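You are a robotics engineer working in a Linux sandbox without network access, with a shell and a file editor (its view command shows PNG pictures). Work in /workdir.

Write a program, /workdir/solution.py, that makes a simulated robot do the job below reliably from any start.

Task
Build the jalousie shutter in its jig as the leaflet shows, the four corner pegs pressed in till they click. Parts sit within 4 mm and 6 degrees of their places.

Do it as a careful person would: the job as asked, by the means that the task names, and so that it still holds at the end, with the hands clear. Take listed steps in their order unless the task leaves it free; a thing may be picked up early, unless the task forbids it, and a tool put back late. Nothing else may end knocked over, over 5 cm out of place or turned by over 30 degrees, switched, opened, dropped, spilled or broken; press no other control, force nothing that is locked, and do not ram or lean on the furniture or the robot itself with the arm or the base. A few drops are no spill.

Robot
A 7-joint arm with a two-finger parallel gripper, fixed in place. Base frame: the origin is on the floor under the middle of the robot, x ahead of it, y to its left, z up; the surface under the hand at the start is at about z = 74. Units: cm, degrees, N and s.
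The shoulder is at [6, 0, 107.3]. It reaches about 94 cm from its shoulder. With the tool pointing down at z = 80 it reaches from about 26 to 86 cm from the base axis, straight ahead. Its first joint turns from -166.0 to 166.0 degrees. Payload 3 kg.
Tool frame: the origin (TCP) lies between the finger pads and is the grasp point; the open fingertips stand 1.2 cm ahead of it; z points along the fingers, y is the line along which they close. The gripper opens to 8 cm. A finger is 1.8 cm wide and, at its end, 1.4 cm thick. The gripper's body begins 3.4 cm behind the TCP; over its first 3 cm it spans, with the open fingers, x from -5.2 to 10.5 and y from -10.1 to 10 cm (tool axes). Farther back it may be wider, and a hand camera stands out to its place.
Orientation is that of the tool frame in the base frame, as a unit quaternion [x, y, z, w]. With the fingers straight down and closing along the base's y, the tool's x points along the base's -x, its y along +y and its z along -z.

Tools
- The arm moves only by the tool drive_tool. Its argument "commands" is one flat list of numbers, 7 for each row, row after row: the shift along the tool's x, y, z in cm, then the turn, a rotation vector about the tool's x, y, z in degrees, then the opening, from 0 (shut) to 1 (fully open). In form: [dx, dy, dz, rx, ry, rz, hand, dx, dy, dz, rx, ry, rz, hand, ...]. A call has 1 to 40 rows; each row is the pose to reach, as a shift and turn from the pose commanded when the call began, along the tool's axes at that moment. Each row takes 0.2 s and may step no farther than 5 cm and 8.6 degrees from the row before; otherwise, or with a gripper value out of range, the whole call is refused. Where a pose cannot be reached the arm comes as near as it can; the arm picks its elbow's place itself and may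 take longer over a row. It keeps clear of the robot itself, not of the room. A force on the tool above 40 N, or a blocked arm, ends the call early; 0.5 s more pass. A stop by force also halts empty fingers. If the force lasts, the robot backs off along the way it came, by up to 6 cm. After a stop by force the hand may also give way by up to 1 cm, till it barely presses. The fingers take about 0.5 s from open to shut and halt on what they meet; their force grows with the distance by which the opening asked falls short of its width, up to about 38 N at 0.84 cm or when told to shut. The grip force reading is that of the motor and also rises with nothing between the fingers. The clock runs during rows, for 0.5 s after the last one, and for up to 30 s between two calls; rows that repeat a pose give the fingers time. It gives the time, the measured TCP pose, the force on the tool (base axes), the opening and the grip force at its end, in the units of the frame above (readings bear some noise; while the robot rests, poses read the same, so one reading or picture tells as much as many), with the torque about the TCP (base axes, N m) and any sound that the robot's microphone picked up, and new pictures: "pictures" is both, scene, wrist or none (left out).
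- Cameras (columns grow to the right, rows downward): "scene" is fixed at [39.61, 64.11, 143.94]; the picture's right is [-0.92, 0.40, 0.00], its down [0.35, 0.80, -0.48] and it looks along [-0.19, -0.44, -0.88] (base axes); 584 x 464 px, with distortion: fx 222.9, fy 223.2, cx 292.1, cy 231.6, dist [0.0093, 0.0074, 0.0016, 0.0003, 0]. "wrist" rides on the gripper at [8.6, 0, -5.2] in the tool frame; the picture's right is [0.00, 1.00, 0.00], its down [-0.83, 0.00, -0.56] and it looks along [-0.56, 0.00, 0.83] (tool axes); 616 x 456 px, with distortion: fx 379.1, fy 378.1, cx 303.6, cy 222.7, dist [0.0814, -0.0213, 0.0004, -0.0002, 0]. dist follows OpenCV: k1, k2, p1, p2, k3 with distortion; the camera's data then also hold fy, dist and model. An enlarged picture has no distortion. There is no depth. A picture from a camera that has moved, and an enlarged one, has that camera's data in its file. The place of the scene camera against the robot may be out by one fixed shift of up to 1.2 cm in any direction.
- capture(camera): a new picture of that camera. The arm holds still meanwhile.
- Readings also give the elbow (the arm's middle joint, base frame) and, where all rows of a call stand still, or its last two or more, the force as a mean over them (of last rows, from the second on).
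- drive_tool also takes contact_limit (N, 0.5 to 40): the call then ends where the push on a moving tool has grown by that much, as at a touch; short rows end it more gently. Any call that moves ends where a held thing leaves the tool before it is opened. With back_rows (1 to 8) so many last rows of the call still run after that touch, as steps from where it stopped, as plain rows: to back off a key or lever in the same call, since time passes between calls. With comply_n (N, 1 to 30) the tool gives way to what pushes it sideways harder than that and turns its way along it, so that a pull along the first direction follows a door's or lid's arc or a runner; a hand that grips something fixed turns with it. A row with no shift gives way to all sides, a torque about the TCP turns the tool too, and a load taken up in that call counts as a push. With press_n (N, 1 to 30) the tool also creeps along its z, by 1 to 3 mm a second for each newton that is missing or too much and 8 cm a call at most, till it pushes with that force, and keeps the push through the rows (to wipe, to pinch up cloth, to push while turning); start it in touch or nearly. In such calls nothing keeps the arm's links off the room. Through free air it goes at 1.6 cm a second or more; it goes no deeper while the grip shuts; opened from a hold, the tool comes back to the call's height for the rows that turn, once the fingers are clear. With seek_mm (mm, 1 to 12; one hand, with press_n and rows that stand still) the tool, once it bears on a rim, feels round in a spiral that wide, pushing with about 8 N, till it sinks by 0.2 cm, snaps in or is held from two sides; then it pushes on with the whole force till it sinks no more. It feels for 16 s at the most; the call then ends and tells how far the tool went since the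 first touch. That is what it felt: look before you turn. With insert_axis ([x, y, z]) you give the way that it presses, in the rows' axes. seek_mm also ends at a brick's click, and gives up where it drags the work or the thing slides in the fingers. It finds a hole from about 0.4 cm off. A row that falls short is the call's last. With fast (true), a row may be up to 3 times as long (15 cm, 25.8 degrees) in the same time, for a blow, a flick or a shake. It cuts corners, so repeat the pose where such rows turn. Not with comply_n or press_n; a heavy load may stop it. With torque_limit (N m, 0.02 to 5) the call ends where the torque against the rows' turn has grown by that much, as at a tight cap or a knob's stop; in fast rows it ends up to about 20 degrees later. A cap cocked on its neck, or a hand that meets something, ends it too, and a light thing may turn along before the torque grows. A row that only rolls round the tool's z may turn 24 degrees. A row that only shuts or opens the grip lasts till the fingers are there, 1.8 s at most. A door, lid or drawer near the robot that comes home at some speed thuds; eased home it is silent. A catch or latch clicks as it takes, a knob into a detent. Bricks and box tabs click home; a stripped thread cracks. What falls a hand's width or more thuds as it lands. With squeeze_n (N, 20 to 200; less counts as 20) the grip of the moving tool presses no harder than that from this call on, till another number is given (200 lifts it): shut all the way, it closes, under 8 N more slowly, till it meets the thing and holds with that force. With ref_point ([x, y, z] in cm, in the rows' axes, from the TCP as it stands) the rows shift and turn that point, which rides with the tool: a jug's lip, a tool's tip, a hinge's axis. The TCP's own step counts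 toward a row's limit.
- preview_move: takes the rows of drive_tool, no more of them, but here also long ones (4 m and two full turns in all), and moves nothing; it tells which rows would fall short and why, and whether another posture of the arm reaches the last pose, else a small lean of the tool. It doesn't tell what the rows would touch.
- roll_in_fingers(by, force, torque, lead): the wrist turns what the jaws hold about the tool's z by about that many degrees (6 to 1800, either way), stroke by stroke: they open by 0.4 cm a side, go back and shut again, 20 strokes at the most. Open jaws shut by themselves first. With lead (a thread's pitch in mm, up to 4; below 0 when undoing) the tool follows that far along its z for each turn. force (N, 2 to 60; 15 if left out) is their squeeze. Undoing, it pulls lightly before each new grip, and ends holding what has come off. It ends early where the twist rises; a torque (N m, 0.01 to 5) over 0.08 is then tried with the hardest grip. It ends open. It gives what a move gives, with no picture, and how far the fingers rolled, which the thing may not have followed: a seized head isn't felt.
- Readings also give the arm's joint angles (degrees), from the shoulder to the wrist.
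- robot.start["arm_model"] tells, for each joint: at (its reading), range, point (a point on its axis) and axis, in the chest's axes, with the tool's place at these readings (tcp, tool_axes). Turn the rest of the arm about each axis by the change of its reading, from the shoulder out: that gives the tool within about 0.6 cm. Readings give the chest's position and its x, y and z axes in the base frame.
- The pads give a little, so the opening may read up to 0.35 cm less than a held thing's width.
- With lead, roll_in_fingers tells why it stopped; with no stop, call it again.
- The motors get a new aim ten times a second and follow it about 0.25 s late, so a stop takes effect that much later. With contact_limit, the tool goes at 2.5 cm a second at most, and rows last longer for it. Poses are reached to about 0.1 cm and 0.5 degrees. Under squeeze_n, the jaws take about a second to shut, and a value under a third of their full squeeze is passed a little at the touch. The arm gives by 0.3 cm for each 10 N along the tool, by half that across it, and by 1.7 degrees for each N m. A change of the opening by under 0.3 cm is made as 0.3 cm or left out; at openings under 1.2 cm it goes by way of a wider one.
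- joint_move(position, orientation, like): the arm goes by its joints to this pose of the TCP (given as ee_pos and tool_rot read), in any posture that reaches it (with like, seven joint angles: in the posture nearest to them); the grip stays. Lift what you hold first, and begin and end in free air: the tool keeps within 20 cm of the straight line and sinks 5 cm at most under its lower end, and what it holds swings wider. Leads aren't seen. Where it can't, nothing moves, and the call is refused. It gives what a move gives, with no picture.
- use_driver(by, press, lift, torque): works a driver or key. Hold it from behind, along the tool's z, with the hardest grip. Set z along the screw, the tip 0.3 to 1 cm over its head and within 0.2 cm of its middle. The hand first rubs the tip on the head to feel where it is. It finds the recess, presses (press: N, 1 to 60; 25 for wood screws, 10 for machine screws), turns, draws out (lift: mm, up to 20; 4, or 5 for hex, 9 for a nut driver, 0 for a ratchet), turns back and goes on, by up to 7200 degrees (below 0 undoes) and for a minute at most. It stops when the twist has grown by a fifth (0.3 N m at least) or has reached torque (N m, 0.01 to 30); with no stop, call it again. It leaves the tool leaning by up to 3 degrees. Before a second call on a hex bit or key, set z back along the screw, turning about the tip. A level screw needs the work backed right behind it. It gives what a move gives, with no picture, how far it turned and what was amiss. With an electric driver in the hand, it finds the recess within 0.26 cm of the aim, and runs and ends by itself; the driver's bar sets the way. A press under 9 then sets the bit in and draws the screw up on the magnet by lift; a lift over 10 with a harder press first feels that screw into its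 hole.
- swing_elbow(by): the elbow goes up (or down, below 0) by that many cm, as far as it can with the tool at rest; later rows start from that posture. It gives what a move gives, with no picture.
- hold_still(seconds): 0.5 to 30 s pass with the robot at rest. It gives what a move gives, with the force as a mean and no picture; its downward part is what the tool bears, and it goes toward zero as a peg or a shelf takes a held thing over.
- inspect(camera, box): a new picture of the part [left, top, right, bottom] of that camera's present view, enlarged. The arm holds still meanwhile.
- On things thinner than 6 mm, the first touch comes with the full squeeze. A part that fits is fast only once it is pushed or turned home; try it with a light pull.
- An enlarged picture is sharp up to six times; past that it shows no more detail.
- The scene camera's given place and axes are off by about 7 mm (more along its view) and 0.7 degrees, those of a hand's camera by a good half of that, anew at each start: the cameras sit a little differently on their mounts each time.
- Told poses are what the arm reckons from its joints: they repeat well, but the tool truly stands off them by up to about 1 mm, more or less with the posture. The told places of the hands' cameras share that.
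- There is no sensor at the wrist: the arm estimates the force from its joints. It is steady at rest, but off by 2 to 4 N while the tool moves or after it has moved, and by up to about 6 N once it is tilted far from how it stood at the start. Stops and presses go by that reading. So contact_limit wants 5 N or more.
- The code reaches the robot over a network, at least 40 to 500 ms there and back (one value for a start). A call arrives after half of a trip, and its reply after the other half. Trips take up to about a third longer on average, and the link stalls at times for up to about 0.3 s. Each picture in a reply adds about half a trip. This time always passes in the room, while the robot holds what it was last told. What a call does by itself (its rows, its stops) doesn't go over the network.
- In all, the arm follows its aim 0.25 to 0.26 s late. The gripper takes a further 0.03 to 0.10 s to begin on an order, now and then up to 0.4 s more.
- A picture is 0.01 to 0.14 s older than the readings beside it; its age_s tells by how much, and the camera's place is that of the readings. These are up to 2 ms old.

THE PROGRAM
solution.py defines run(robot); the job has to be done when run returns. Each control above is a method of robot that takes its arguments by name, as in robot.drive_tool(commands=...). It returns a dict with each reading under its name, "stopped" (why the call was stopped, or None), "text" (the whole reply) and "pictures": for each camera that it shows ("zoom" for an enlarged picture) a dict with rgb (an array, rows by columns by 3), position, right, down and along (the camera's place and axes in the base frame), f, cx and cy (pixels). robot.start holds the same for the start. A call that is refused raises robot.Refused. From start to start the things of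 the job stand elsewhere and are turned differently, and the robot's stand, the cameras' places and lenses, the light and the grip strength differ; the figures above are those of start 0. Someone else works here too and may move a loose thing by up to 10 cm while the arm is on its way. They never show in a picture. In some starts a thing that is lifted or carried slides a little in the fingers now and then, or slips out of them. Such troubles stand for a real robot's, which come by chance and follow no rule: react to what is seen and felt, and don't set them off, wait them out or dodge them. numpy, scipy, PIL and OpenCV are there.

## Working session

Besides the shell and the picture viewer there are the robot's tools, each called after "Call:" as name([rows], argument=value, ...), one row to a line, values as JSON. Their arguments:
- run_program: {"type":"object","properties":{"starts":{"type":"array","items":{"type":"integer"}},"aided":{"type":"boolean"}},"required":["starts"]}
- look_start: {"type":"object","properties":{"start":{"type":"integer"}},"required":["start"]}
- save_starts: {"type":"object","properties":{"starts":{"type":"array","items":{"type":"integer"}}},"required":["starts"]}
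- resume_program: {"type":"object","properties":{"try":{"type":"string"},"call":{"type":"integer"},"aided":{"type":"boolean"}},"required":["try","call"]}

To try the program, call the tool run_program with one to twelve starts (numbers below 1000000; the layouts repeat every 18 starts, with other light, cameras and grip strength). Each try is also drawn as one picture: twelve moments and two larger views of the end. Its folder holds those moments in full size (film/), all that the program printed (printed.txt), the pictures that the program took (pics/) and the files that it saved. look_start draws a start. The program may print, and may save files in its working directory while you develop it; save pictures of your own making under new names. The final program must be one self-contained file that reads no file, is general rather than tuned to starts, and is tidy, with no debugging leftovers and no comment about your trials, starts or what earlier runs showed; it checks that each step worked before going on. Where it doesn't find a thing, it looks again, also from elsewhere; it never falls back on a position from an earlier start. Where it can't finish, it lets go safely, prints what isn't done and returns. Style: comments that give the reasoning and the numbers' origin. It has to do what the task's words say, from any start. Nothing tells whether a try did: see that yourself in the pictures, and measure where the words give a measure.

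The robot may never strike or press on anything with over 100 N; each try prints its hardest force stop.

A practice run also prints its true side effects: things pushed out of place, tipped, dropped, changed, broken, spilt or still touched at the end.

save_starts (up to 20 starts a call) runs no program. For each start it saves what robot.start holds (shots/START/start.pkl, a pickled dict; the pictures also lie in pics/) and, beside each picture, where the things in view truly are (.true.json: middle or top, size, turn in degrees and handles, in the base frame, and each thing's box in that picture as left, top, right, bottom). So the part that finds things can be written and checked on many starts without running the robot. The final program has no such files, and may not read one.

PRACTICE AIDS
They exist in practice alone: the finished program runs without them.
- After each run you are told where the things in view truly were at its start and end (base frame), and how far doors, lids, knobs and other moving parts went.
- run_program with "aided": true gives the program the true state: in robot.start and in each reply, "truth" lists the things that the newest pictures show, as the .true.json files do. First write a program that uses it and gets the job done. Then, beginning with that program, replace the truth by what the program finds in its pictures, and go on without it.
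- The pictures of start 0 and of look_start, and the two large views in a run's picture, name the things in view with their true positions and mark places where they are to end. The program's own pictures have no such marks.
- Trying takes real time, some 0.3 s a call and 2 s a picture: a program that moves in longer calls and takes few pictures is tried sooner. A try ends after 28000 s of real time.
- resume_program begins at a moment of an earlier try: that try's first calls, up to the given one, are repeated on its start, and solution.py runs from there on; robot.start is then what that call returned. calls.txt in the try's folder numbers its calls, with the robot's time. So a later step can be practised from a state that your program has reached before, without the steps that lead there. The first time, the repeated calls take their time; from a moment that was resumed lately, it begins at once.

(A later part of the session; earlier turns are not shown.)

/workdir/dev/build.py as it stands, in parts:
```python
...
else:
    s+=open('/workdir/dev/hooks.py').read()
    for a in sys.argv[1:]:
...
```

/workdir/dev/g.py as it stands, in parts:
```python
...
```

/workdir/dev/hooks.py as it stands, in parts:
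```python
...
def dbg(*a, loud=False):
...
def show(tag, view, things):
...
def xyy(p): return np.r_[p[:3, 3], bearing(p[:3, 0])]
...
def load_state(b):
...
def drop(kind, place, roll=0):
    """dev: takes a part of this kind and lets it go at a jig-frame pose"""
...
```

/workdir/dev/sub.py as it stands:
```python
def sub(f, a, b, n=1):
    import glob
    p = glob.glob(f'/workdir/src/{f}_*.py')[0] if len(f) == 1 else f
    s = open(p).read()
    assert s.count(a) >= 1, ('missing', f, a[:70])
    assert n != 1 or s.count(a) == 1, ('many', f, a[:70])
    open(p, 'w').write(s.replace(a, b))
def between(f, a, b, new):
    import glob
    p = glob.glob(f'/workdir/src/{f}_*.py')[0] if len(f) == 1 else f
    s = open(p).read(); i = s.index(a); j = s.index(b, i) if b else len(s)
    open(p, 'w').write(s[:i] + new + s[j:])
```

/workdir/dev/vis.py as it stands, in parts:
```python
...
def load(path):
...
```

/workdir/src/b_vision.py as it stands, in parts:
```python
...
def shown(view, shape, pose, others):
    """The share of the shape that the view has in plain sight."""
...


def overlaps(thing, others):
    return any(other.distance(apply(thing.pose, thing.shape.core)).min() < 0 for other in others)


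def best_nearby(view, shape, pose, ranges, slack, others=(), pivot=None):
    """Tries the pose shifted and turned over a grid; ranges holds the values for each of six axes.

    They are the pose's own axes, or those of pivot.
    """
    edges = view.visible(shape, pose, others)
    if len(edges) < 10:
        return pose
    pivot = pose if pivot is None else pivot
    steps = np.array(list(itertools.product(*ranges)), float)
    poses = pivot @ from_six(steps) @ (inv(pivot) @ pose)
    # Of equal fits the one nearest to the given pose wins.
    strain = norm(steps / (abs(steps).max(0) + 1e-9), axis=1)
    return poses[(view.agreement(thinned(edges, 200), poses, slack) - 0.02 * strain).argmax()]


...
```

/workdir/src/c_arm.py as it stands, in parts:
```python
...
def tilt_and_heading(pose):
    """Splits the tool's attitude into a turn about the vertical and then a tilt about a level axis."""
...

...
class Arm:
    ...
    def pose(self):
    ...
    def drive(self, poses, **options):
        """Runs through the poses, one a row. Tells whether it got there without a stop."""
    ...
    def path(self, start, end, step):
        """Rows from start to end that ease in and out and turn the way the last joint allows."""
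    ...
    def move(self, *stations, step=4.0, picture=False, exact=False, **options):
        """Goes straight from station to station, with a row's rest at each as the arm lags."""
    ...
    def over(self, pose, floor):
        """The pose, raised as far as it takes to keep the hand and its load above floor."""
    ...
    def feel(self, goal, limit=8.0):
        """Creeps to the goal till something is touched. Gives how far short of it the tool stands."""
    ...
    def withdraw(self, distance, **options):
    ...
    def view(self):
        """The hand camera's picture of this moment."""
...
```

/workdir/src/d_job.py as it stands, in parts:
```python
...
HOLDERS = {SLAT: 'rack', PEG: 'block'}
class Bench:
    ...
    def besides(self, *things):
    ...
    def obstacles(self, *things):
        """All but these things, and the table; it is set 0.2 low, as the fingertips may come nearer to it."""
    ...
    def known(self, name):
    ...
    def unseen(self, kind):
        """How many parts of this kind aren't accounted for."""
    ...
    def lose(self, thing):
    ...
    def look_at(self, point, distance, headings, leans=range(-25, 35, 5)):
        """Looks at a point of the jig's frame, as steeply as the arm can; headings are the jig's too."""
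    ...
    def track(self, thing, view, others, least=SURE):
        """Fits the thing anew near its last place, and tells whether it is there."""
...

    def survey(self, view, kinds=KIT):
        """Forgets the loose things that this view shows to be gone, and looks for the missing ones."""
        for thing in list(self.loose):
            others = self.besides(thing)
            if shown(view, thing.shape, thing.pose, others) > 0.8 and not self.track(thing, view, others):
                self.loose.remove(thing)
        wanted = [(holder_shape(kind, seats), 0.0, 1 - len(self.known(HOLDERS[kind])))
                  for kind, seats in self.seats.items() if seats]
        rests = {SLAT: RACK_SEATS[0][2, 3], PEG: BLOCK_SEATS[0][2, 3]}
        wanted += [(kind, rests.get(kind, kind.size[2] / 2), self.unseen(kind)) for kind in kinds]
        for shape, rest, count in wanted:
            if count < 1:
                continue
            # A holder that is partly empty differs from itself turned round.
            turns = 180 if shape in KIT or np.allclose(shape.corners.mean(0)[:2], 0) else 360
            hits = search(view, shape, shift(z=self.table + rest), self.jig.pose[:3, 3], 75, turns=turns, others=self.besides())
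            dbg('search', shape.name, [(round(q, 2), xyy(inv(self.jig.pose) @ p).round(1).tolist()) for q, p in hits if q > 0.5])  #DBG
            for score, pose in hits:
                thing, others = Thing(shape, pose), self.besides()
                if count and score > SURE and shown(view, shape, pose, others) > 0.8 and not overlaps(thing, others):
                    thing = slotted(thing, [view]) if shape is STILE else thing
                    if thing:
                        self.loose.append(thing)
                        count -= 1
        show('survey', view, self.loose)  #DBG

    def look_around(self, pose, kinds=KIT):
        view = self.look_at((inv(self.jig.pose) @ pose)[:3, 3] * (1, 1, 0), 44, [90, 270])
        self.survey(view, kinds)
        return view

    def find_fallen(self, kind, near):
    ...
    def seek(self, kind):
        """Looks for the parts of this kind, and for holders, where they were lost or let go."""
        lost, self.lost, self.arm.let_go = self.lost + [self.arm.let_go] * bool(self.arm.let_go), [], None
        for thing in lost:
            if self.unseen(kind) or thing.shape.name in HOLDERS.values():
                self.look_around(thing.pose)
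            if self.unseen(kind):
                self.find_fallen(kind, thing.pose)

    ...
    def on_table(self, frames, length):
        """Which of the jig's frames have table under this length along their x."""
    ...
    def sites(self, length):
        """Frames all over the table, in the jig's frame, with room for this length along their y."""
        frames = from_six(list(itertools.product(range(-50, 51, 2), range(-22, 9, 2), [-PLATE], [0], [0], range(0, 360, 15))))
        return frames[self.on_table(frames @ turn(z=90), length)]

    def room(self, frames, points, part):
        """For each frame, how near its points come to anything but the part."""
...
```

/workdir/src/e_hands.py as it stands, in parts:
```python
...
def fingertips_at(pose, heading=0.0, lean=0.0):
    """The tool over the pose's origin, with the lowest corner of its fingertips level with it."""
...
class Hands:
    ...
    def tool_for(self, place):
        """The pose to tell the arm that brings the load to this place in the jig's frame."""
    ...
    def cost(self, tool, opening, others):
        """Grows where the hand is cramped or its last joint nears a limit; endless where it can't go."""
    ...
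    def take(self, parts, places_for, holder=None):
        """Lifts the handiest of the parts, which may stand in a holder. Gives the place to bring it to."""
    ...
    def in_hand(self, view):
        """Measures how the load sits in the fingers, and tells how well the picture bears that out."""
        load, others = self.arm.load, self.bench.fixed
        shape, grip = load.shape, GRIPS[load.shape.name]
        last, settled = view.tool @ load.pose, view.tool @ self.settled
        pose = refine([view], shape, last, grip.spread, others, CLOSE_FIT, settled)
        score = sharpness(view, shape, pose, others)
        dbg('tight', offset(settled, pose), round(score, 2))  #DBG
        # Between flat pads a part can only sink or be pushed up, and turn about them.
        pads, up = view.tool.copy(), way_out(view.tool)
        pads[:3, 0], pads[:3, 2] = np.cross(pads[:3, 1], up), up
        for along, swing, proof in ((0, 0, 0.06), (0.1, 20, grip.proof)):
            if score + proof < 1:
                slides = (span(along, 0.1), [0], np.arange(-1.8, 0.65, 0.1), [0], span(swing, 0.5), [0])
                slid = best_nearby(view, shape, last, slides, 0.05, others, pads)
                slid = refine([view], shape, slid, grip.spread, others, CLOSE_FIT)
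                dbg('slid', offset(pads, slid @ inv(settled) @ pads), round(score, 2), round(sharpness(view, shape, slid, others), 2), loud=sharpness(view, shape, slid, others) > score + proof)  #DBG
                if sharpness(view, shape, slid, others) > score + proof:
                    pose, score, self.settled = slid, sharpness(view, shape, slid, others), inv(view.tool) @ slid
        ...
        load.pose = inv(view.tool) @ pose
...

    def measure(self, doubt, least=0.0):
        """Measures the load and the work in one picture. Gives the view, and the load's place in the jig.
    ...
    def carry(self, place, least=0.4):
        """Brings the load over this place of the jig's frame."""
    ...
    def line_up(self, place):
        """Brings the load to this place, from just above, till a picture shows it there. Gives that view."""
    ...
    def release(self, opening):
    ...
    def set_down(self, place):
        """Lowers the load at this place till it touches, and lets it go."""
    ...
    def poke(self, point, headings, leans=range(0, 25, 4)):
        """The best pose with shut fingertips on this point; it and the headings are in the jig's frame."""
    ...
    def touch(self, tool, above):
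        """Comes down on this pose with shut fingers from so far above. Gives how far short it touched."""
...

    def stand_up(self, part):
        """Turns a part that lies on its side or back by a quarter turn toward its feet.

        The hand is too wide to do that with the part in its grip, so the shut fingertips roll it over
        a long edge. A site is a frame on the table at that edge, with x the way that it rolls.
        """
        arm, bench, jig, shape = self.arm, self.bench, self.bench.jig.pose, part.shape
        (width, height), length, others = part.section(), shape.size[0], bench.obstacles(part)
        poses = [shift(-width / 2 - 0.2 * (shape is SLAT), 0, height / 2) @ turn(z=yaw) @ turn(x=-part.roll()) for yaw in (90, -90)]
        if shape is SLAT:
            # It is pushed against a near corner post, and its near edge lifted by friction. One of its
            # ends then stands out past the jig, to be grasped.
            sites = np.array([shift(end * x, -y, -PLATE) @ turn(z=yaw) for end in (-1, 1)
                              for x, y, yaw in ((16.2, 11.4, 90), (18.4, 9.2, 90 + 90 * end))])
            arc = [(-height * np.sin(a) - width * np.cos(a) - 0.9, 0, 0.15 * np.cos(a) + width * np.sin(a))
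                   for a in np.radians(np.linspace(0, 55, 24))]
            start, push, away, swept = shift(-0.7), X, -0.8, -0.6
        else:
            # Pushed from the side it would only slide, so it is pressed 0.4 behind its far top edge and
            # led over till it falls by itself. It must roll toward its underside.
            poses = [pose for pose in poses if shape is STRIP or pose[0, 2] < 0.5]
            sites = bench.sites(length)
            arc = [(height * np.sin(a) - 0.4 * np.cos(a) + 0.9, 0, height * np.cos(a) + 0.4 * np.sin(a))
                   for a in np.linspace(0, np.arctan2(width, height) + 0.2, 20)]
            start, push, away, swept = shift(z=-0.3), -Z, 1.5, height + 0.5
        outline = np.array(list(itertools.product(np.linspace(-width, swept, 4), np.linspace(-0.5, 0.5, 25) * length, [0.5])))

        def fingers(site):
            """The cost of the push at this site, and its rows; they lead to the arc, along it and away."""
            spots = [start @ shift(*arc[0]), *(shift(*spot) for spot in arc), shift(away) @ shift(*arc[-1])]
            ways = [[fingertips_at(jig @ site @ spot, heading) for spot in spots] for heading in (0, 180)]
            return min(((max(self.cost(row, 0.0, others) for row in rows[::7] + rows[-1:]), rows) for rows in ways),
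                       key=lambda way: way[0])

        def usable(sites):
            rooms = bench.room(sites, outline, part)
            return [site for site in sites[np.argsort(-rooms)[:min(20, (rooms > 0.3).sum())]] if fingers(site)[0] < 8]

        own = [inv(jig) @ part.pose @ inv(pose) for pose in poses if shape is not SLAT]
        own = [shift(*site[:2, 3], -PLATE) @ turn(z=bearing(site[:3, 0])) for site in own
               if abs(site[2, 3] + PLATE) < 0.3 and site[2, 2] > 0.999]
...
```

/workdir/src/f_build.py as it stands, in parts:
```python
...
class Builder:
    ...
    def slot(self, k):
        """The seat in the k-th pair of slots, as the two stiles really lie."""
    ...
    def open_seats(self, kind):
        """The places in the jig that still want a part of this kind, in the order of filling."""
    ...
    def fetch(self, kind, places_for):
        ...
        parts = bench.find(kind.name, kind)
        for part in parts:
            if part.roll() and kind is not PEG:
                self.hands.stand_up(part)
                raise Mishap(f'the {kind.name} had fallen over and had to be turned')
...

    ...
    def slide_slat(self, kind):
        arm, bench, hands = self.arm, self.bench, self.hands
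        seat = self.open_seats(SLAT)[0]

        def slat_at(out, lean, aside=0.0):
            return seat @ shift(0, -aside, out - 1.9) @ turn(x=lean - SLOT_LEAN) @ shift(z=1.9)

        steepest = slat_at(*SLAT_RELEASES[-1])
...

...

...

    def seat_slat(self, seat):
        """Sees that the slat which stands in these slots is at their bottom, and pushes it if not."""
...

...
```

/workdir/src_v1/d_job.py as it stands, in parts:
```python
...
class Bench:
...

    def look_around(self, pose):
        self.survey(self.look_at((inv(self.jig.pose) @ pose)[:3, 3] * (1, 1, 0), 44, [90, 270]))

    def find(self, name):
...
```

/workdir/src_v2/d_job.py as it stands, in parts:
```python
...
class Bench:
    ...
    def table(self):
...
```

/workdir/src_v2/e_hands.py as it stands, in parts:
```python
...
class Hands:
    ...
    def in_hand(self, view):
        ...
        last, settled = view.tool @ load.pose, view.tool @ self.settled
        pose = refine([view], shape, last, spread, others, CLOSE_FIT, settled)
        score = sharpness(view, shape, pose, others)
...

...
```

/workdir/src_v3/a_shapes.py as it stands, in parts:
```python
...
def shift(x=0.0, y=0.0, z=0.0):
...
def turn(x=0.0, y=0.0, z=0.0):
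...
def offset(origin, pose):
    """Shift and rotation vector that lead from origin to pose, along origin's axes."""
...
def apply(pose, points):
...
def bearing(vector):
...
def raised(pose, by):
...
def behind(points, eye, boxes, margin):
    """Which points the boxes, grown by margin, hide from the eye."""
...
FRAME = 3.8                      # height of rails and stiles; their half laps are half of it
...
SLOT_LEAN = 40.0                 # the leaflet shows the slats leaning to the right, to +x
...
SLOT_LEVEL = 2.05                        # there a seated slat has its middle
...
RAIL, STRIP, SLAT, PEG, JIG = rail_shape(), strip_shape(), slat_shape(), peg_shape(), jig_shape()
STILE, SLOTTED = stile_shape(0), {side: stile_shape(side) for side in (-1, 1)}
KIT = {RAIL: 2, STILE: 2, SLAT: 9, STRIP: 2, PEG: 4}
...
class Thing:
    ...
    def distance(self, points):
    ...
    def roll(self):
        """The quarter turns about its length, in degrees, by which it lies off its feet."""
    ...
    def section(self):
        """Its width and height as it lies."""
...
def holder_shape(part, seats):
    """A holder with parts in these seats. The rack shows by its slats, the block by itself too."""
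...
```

View /workdir/v/a.png

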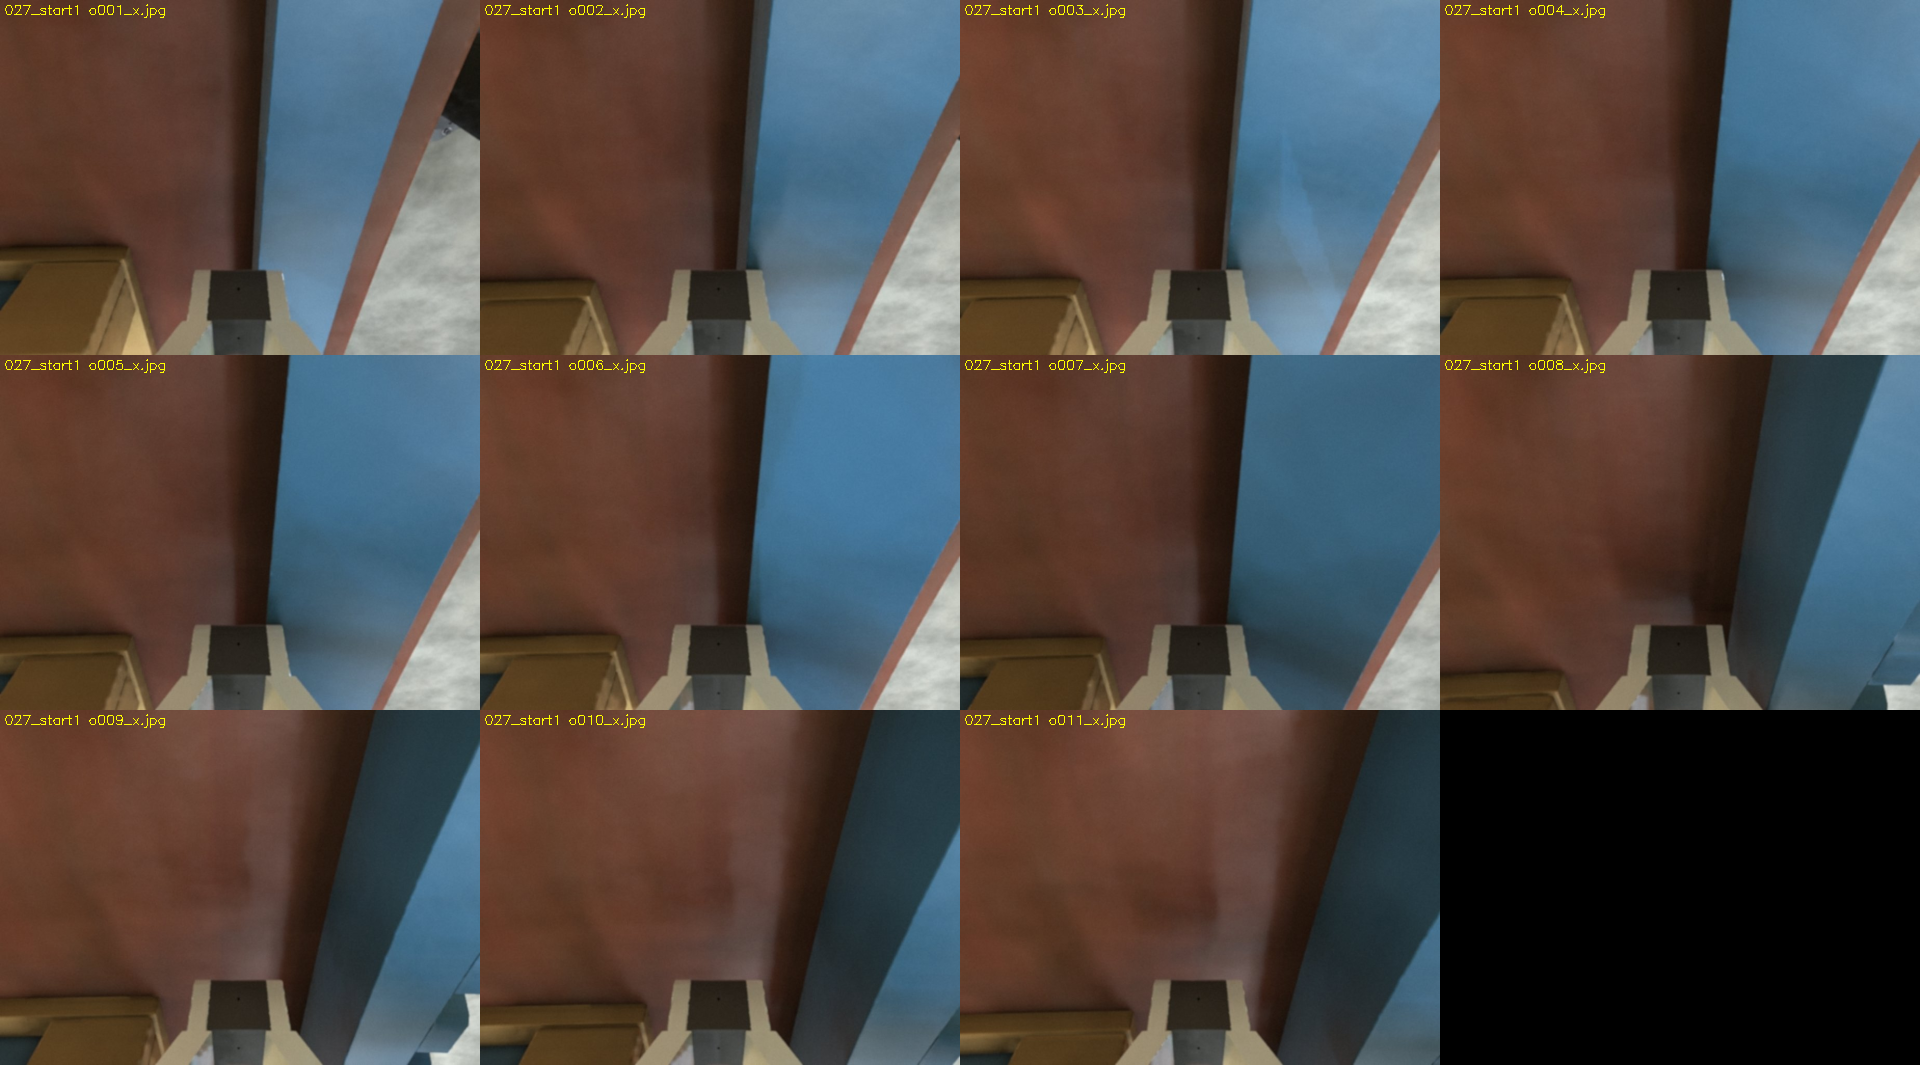

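```bash
cd /workdir
cat > dev/x2.py <<'E'
def run(robot):
    b=Builder(robot); load_state(b); arm=b.arm; arm.aim=arm.pose; arm.asked=0.0; jig=b.bench.jig.pose
    site=jig@shift(18.4,-9.2,-1)@turn(z=180); h,w=0.6,3.8
    head=round(tilt_and_heading(inv(site)@arm.pose)[1]/180)*180; print(head)
    def at(a,press=0,low=0.05):
        a=np.radians(a); r=w-press
        return fingertips_at(site@shift(-h*np.sin(a)-r*np.cos(a)-0.9,0,low*np.cos(a)+r*np.sin(a)),head)
    R=site[:3,:3]
    print(arm.feel(at(0,-0.8,-0.3),6),(inv(site)@arm.pose)[:3,3])
    arm.move(at(0,-0.8,0.3)); arm.move(at(0,-0.8),at(0,-0.3),step=0.5)
    for a,p in ((0,0),(0,0.2),(3,0.2),(6,0.15),(10,0.12),(15,0.1),(20,0.1),(27,0.1),(35,0.1),(45,0.1),(55,0.1)):
        arm.drive([at(a,p)]*2,pictures='wrist')
        print(a,(inv(site)@arm.pose)[:3,3],(inv(site)@at(a,p))[:3,3],np.array(arm.reply['force'])@R); show('x',arm.view(),[])
E
python3 dev/build.py R:026_start1:6 dev/x2.py
```

```text
resume 026_start1 ['64 219.8 s drive_tool\n']
1855 lines
```

Call:
resume_program(try="026_start1", call=206)

```text
start 1: the program ran to its end; ended at 696 s after 14 calls; force stops 5, the hardest at 40 N; side effects: none; picture: runs/028_start1/film.png
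truly, at the start (base frame, cm): short blue rail middle [49.0, 21.2, 75.9], turned 35.0 degrees; slotted blue stile middle [22.7, 68.3, 75.9], turned 51.0 degrees; dark blue cover strip middle [16.5, 80.7, 74.5], turned 45.0 degrees; short blue rail middle [58.6, 27.2, 75.9], turned 40.0 degrees; slotted blue stile middle [16.7, 72.4, 75.9], turned 46.0 degrees; dark blue cover strip middle [5.9, 83.8, 74.5], turned 52.0 degrees; white slat middle [65.2, 38.8, 76.7], turned -45.0 degrees; white slat middle [66.9, 37.1, 76.7], turned -45.0 degrees; white slat middle [68.6, 35.4, 76.7], turned -45.0 degrees; white slat middle [70.3, 33.7, 76.7], turned -45.0 degrees; white slat middle [72.0, 32.0, 76.7], turned -45.0 degrees; white slat middle [73.7, 30.3, 76.7], turned -45.0 degrees; white slat middle [75.4, 28.6, 76.7], turned -45.0 degrees; white slat middle [77.1, 26.9, 76.7], turned -45.0 degrees; white slat middle [78.8, 25.2, 76.7], turned -45.0 degrees; corner peg middle [22.8, 53.6, 77.3], turned -52.0 degrees
truly, at the end (base frame, cm): short blue rail middle [51.8, 44.3, 76.8], turned -45.0 degrees; slotted blue stile middle [34.9, 49.1, 76.8], turned -45.0 degrees; dark blue cover strip middle [16.5, 80.7, 74.5], turned 45.0 degrees; short blue rail middle [30.2, 66.1, 76.8], turned 135.0 degrees; slotted blue stile middle [47.1, 61.3, 76.8], turned -45.0 degrees; dark blue cover strip middle [5.9, 83.8, 74.5], turned 52.0 degrees; white slat middle [48.9, 34.3, 74.3], turned -45.0 degrees; white slat middle [66.9, 37.1, 76.7], turned -45.0 degrees; white slat middle [68.6, 35.4, 76.7], turned -45.0 degrees; white slat middle [70.3, 33.7, 76.7], turned -45.0 degrees; white slat middle [72.0, 32.0, 76.7], turned -45.0 degrees; white slat middle [73.7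, 30.3, 76.7], turned -45.0 degrees; white slat middle [75.4, 28.6, 76.7], turned -45.0 degrees; white slat middle [77.1, 26.9, 76.7], turned -45.0 degrees; white slat middle [78.8, 25.2, 76.7], turned -45.0 degrees; corner peg middle [22.8, 53.6, 77.3], turned -52.0 degrees
0
0.33201284807968195 [-5.44 -0.05  1.23]
0 [-4.72  0.    1.24] [-4.7  -0.    1.25] [-0.14  0.85  0.  ]
0 [-4.7   0.02  1.25] [-4.5   0.    1.25] [-4.53  0.99 -0.3 ]
3 [-4.72  0.04  1.48] [-4.53  0.    1.44] [-8.13  0.78 -0.9 ]
6 [-4.71  0.04  1.71] [-4.59  0.    1.63] [-10.04   0.43  -1.4 ]
10 [-4.71  0.04  1.9 ] [-4.63  0.    1.89] [-10.39  -0.07  -0.4 ]
15 [-4.    0.02  2.18] [-4.63  0.    2.21] [ 0.64  0.21 -0.1 ]
20 [-4.59  0.04  2.62] [-4.58  0.    2.51] [ 1.34  0.49 -0.3 ]
27 [-4.5   0.04  2.9 ] [-4.47  0.    2.92] [1.98 0.42 0.1 ]
35 [-4.31  0.    3.41] [-4.28  0.    3.36] [ 0.64  0.07 -1.  ]
45 [-3.92 -0.04  3.88] [-3.94  0.    3.85] [ 0.21  1.06 -0.6 ]
55 [-3.46  0.04  4.31] [-3.51  0.    4.26] [ 0.57  0.71 -1.6 ]
```

```bash
cd /workdir && python3 dev/g.py 3 640 028@1 2 3 4 5 6
```

```text
(no output)
```

View /workdir/v/a.png

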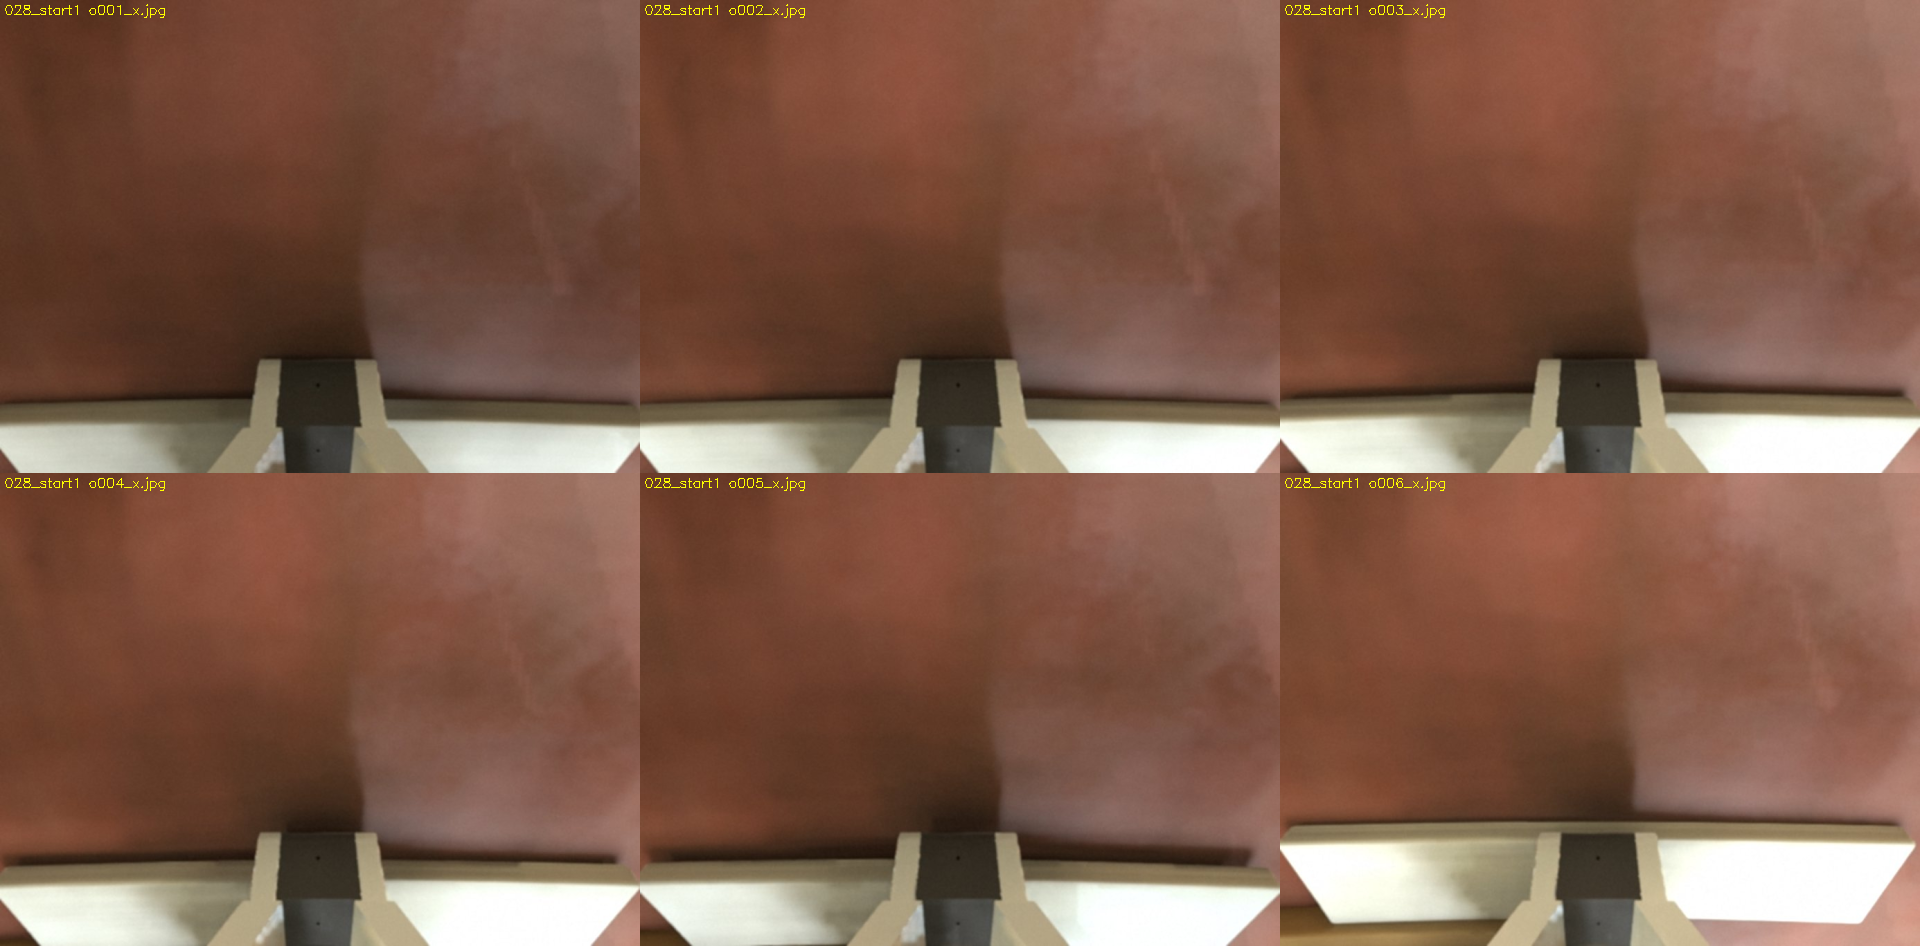

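```bash
cd /workdir
python3 - <<'E'
import sys; sys.path.insert(0,'/workdir/dev')
from sub import *
between('e','    def stand_up(self, part):',None,'''    def stand_up(self, part):
        """Rolls a long part that lies on its side or back by a quarter turn toward its feet.

        The hand is too wide to do that with the part in its grip, and pushed from the side the part
        would only slide. So the shut fingertips press 0.5 behind its far top edge and lead it over.
        A site is a frame on the table at its far bottom edge, with x the way that it rolls.
        """
        arm, bench, jig = self.arm, self.bench, self.bench.jig.pose
        (width, height), length, others = part.section(), part.shape.size[0], bench.obstacles(part)
        poses = [shift(-width / 2, 0, height / 2) @ turn(z=yaw) @ turn(x=-part.roll()) for yaw in (90, -90)]
        poses = [pose for pose in poses if part.shape is STRIP or pose[0, 2] < 0.5]
        # The arc runs 0.27 inside the part at first, for a push of about 10 N. Its foot then slips back by up to 2.
        angles = np.linspace(0, np.degrees(np.arctan2(width, height)) + 12, 16)
        arc = [turn(y=angle)[:3, :3] @ (-0.5, 0, height - np.interp(angle, (20, 45), (0.27, 0))) + 1.4 * X for angle in angles]
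        outline = np.array(list(itertools.product(np.linspace(-width - 1, height, 4), np.linspace(-0.5, 0.5, 25) * length, [0.5])))

        def fingers(site):
            """The cost of the push at this site, and its rows; the last one stands off the part."""
            ways = [[fingertips_at(jig @ site @ shift(*spot), heading) for spot in (*arc, arc[-1] + 1.2 * X)] for heading in (90, -90)]
            return min(((max(self.cost(row, 0.0, others) for row in rows[::4]), rows) for rows in ways), key=lambda way: way[0])

        def usable(sites):
            rooms = bench.room(sites, outline, part)
            return [site for site in sites[np.argsort(-rooms)[:min(20, (rooms > 0).sum())]] if fingers(site)[0] < 8]

        own = [inv(jig) @ part.pose @ inv(pose) for pose in poses]
        own = [shift(*site[:3, 3]) @ turn(z=bearing(site[:3, 0])) for site in own if site[2, 2] > 0.999 and site[2, 3] < 0.3]
        site = next(iter(usable(np.array(own))), None) if own else None
        if site is None:
            pairs = [(site, site @ pose) for site in usable(bench.sites(length)) for pose in poses]
            place = self.take([part], lambda shape: [pair[1] for pair in pairs])
            site = next(pair[0] for pair in pairs if pair[1] is place)
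            self.set_down(place)
        else:
            self.told = np.eye(4)
            bench.lose(part)
        rows = [self.told @ row for row in fingers(site)[1]]
        short = self.touch(raised(rows[0], -0.2), 2.0) - 0.47
        dbg('stand up', part.shape.name, part.roll(), xyy(site), round(short, 2), loud=True)  #DBG
        if abs(short) < 0.35:
            arm.drive([raised(row, short) for row in rows[:1] * 4 + rows + rows[-1:]])
        arm.withdraw(4.0)


''')
sub('d','''        return frames[self.on_table(frames @ turn(z=90), length)]''','''        return frames[self.on_table(frames @ turn(z=90), length) & self.on_table(frames @ shift(-4) @ turn(z=90), length)]''')
sub('d','''        """Frames all over the table, in the jig's frame, with room for this length along their y."""''','''        """Frames all over the table, in the jig's frame, with room for this length along their y and 4 behind."""''')
sub('f','''        for part in parts:
            if part.roll() and kind is not PEG:
''','''        for part in parts:
            if part.roll() and kind not in HOLDERS:
''')
sub('f','''        seat = self.open_seats(SLAT)[0]

''','''        seat = self.open_seats(SLAT)[0]
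        if any(slat.roll() for slat in bench.known(SLAT.name)):
            return self.tip_slat(seat)

''')
sub('f','''    def seat_slat(self, seat):''','''    def tip_slat(self, seat):
        """Fits a slat that has fallen flat, and so can only be held by its edges.

        It is laid across the stiles with one edge over the slots' mouths. Pressed down, that edge
        swings into them, and the slat slides home.
        """
        arm, bench, hands, jig = self.arm, self.bench, self.hands, self.bench.jig.pose
        slat = next(slat for slat in bench.known(SLAT.name) if slat.roll())
        # It turns about the brink where the slots' ramps meet the top; 0.9 of it just clears their lips.
        brink = seat @ turn(z=-90) @ turn(y=-SLOT_LEAN) @ shift(1.91, 0, FRAME - SLOT_LEVEL)
        places = [brink @ shift(1.9 - 0.9, 0, 0.3) @ turn(z=yaw) @ turn(x=-slat.roll()) for yaw in (90, -90)]
        place = hands.take([slat], lambda shape: places)
        hands.carry(place)
        view = hands.line_up(raised(place, 0.8))
        arm.feel(hands.tool_for(raised(place, -0.1)), 6.0)
        dbg('flat', offset(place, hands.measure(0.3)[1]), loud=True)  #DBG
        hands.release(4.6)
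        angles = np.linspace(0, 90 - SLOT_LEAN, 6)
        spots = [turn(y=-angle)[:3, :3] @ (-0.6, 0, 0.6) for angle in angles]
        spots += [spots[-1] - turn(y=-angles[-1])[:3, 0] * along for along in (0.2, 0.4, 0.6, 0.6)]
        heading = tilt_and_heading(inv(jig @ brink) @ hands.poke(brink[:3, 3], (0, 180), [0]))[1]
        rows = [hands.told @ fingertips_at(jig @ brink @ shift(*(spot - 0.9 * X)), 180 * round(heading / 180)) for spot in spots]
        if hands.touch(raised(rows[0], 0.3), 1.5) < 0.2:
            show('tip', arm.view(), [])  #DBG
            arm.drive(rows, contact_limit=12)
            show('tip', arm.view(), [])  #DBG
        arm.withdraw(3.0)
        self.seat_slat(seat)

    def seat_slat(self, seat):''')
sub('f','''        view = hands.line_up(raised(place, 0.8))''','''        hands.line_up(raised(place, 0.8))''')
# in-hand spread follows the roll
sub('e','''        last, settled = view.tool @ load.pose, view.tool @ self.settled
''','''        last, settled = view.tool @ load.pose, view.tool @ self.settled
        spread = np.array(grip.spread)[[0, 2, 1, 3, 5, 4] if abs(load.pose[1, 2]) > 0.7 else slice(6)]      # held on its side
''')
sub('e','last, grip.spread, others','last, spread, others')
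sub('e','slid, grip.spread, others','slid, spread, others')
# survey: only long parts are sought singly on the table
between('d','    def survey(self, view, kinds=KIT):','        for shape, rest, count in wanted:','''    def survey(self, view, kinds=(RAIL, STILE, STRIP)):
        """Forgets the loose things that this view shows to be gone, and looks for missing ones that stand on the table."""
        for thing in list(self.loose):
            others = self.besides(thing)
            if shown(view, thing.shape, thing.pose, others) > 0.8 and not self.track(thing, view, others):
                self.loose.remove(thing)
        wanted = [(holder_shape(kind, seats), 0.0, 1 - len(self.known(HOLDERS[kind])))
                  for kind, seats in self.seats.items() if seats]
        wanted += [(kind, kind.size[2] / 2, self.unseen(kind)) for kind in kinds]
''')
sub('d','''    def look_around(self, pose, kinds=KIT):
        view = self.look_at((inv(self.jig.pose) @ pose)[:3, 3] * (1, 1, 0), 44, [90, 270])
        self.survey(view, kinds)
        return view
''','''    def look_around(self, pose):
        self.survey(self.look_at((inv(self.jig.pose) @ pose)[:3, 3] * (1, 1, 0), 44, [90, 270]))
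''')
sub('d','''            if self.unseen(kind) or thing.shape.name in HOLDERS.values():''','''            if kind not in HOLDERS or thing.shape.name in HOLDERS.values():''')
between('b','def overlaps(','def best_nearby(','''def overlaps(thing, others):
    return any(other.distance(apply(thing.pose, thing.shape.core)).min() < 0 or other.distance(thing.corners).min() < -0.4
               for other in others)


''')
E
grep -n "def seek" -A10 src/d_job.py; cat > dev/d1.py <<'E'
BEFORE={4:[drop(SLAT, shift(3,0,9)@turn(z=70)@turn(x=30))], 5:[drop(SLAT, shift(25,-15,7)@turn(z=20)@turn(x=20))]}
STOP=6
E
grep "=== step" runs/023_start7/log.txt | head -6; python3 dev/build.py R:023_start7:4 dev/d1.py
```

```text
189:    def seek(self, kind):
190-        """Looks for the parts of this kind, and for holders, where they were lost or let go."""
191-        lost, self.lost, self.arm.let_go = self.lost + [self.arm.let_go] * bool(self.arm.let_go), [], None
192-        for thing in lost:
193-            if kind not in HOLDERS or thing.shape.name in HOLDERS.values():
194-                self.look_around(thing.pose)
195-            if self.unseen(kind):
196-                self.find_fallen(kind, thing.pose)
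197-
198-    # -- Free room -------------------------------------------------------------------------
199-
=== step 0 rail 27.8 state 0
=== step 1 rail 78.4 state 1
=== step 2 stile 113.2 state 2
=== step 3 stile 151.4 state 3
=== step 4 slat 187.6 state 4
=== step 5 slat 223.8 state 5
resume 023_start7 ['55 187.6 s drive_tool\n']
1857 lines
```

```bash
cd /workdir && wc -l src/* solution.py && ls runs | tail -8
```

```text
   283 src/a_shapes.py
   431 src/b_vision.py
   183 src/c_arm.py
   218 src/d_job.py
   304 src/e_hands.py
   368 src/f_build.py
  1856 solution.py
  3643 total
023_start8
023_start9
024_start6
025_start6
026_start1
026_start4
027_start1
028_start1
```

Call:
resume_program(try="023_start7", call=55)

```text
start 7: the program ran to its end; ended at 780 s after 233 calls; force stops 0; side effects: none; picture: runs/029_start7/film.png
truly, at the start (base frame, cm): short blue rail middle [48.9, 22.9, 75.9], turned 43.0 degrees; slotted blue stile middle [24.6, 69.3, 75.9], turned 40.0 degrees; dark blue cover strip middle [14.3, 79.1, 74.5], turned 45.0 degrees; short blue rail middle [60.9, 24.8, 75.9], turned 50.0 degrees; slotted blue stile middle [15.7, 73.1, 75.9], turned 47.0 degrees; dark blue cover strip middle [8.5, 82.0, 74.5], turned 47.0 degrees; white slat middle [64.8, 44.6, 76.7], turned -58.0 degrees; white slat middle [66.0, 42.6, 76.7], turned -58.0 degrees; white slat middle [67.3, 40.5, 76.7], turned -58.0 degrees; white slat middle [68.6, 38.5, 76.7], turned -58.0 degrees; white slat middle [69.9, 36.5, 76.7], turned -58.0 degrees; white slat middle [71.1, 34.4, 76.7], turned -58.0 degrees; white slat middle [72.4, 32.4, 76.7], turned -58.0 degrees; white slat middle [73.7, 30.4, 76.7], turned -58.0 degrees; white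 slat middle [75.0, 28.3, 76.7], turned -58.0 degrees; corner peg middle [21.3, 49.3, 77.3], turned -33.0 degrees
truly, at the end (base frame, cm): short blue rail middle [30.1, 66.0, 76.8], turned -45.0 degrees; slotted blue stile middle [34.9, 49.1, 76.8], turned -45.0 degrees; dark blue cover strip middle [14.3, 79.1, 74.5], turned 45.0 degrees; short blue rail middle [51.8, 44.3, 76.8], turned -45.0 degrees; slotted blue stile middle [47.0, 61.3, 76.8], turned -45.0 degrees; dark blue cover strip middle [8.5, 82.0, 74.5], turned 47.0 degrees; white slat middle [35.3, 60.8, 79.0], turned -53.0 degrees; white slat middle [66.0, 42.6, 76.7], turned -58.0 degrees; white slat middle [67.3, 40.5, 76.7], turned -58.0 degrees; white slat middle [71.1, 34.4, 76.7], turned -58.0 degrees; white slat middle [72.4, 32.4, 76.7], turned -58.0 degrees; white slat middle [73.7, 30.4, 76.7], turned -58.0 degrees; white slat middle [75.0, 28.3, 76.7], turned -58.0 degrees; corner peg middle [21.3, 49.3, 77.3], turned -33.0 degrees; corner peg middle [24.6, 47.1, 77.3], turned -33.0 degrees; corner peg middle [28.0, 44.9, 77.3], turned -33.0 degrees
9.35 69.37]
flat [ 0.02  0.01  0.02 -0.13 -0.3  -0.05]
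slat check [-0.05 -0.    3.65 -0.09 -0.62 -0.05] 0.28
Looking again, as the slat does not lie in its slots.
MISHAP t 319.4 pic 32 at [-10.84  -1.53  18.4   90.08]
hunt slat 0.92 [ -8.08  -0.04   4.05 -69.04  69.37 -69.49]
flat [-0.02 -0.   -0.05 -0.01 -0.1   0.09]
slat check [-0.03  0.    3.59  0.47  0.57 -0.02] 0.37
Looking again, as the slat does not lie in its slots.
MISHAP t 377.3 pic 47 at [-10.82  -1.56  18.37  89.85]
hunt slat 0.92 [-8.12 -0.06  4.05 69.07 69.58 69.73]
flat [-0.02  0.03  0.03  0.03  0.09  0.04]
slat check [ 0.    0.   -0.02  0.11 -0.06 -0.  ] 0.38
Looking again, as the slat does not lie in its slots.
MISHAP t 433.8 pic 62 at [-10.82  -1.55  18.37  89.89]
hunt slat 0.91 [ -7.99  -0.06   4.08 -69.35  69.28 -69.11]
flat [-0.06 -0.02 -0.01 -0.24  0.29  0.07]
slat check [ 0.    0.01 -0.15  2.31 -0.22 -0.02] 0.42
Looking again, as the slat does not lie in its slots.
MISHAP t 489.6 pic 77 at [-10.9   -1.53  18.39  89.82]
hunt slat 0.92 [-8.04 -0.02  4.05 69.03 68.98 69.54]
flat [ 0.01  0.02  0.05  0.23 -0.14  0.13]
slat check [-0.07 -0.    3.52  0.03 -0.05 -0.02] 0.29
Looking again, as the slat does not lie in its slots.
MISHAP t 545.7 pic 92 at [-10.91  -1.54  18.38  89.88]
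hunt slat 0.94 [ -8.16  -0.07   4.05 -69.31  69.31 -69.09]
flat [-0.01 -0.01  0.05  0.03  0.05 -0.03]
slat check [-0.   -0.    0.02  0.2  -0.03 -0.  ] 0.37
Looking again, as the slat does not lie in its slots.
MISHAP t 603.2 pic 107 at [-10.93  -1.43  18.39  89.79]
hunt slat 0.91 [ -7.97  -0.05   4.06  69.4  -69.16 -69.2 ]
flat [-0.   -0.02 -0.04 -0.05  0.02 -0.04]
slat check [ 0.    0.    0.09  0.16 -0.04 -0.  ] 0.39
Looking again, as the slat does not lie in its slots.
MISHAP t 660.2 pic 122 at [-10.86  -1.53  18.37  89.91]
hunt slat 0.92 [-7.92 -0.06  4.06 69.23 69.33 69.4 ]
flat [-0.    0.01 -0.05 -0.17  0.04 -0.15]
slat check [ 0.    0.   -0.11  0.1  -0.56  0.03] 0.36
Looking again, as the slat does not lie in its slots.
MISHAP t 716.1 pic 137 at [-10.86  -1.53  18.4   90.07]
hunt slat 0.92 [ -8.06  -0.05   4.08  69.29 -69.49 -69.49]
flat [-0.04 -0.    0.02 -0.02  0.12  0.03]
slat check [ 0.    0.   -0.1  -0.26 -0.27 -0.02] 0.35
Looking again, as the slat does not lie in its slots.
MISHAP t 772.1 pic 152 at [-10.91  -1.5   18.37  89.96]
Giving up, as the tries for the slats are used up.
last [0.98, 0.98, 0.92, 0.96]
Not done: 9 slat(s) not fitted; 2 cover strip(s) not fitted; 4 peg(s) not fitted.
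end 780.4 55
```

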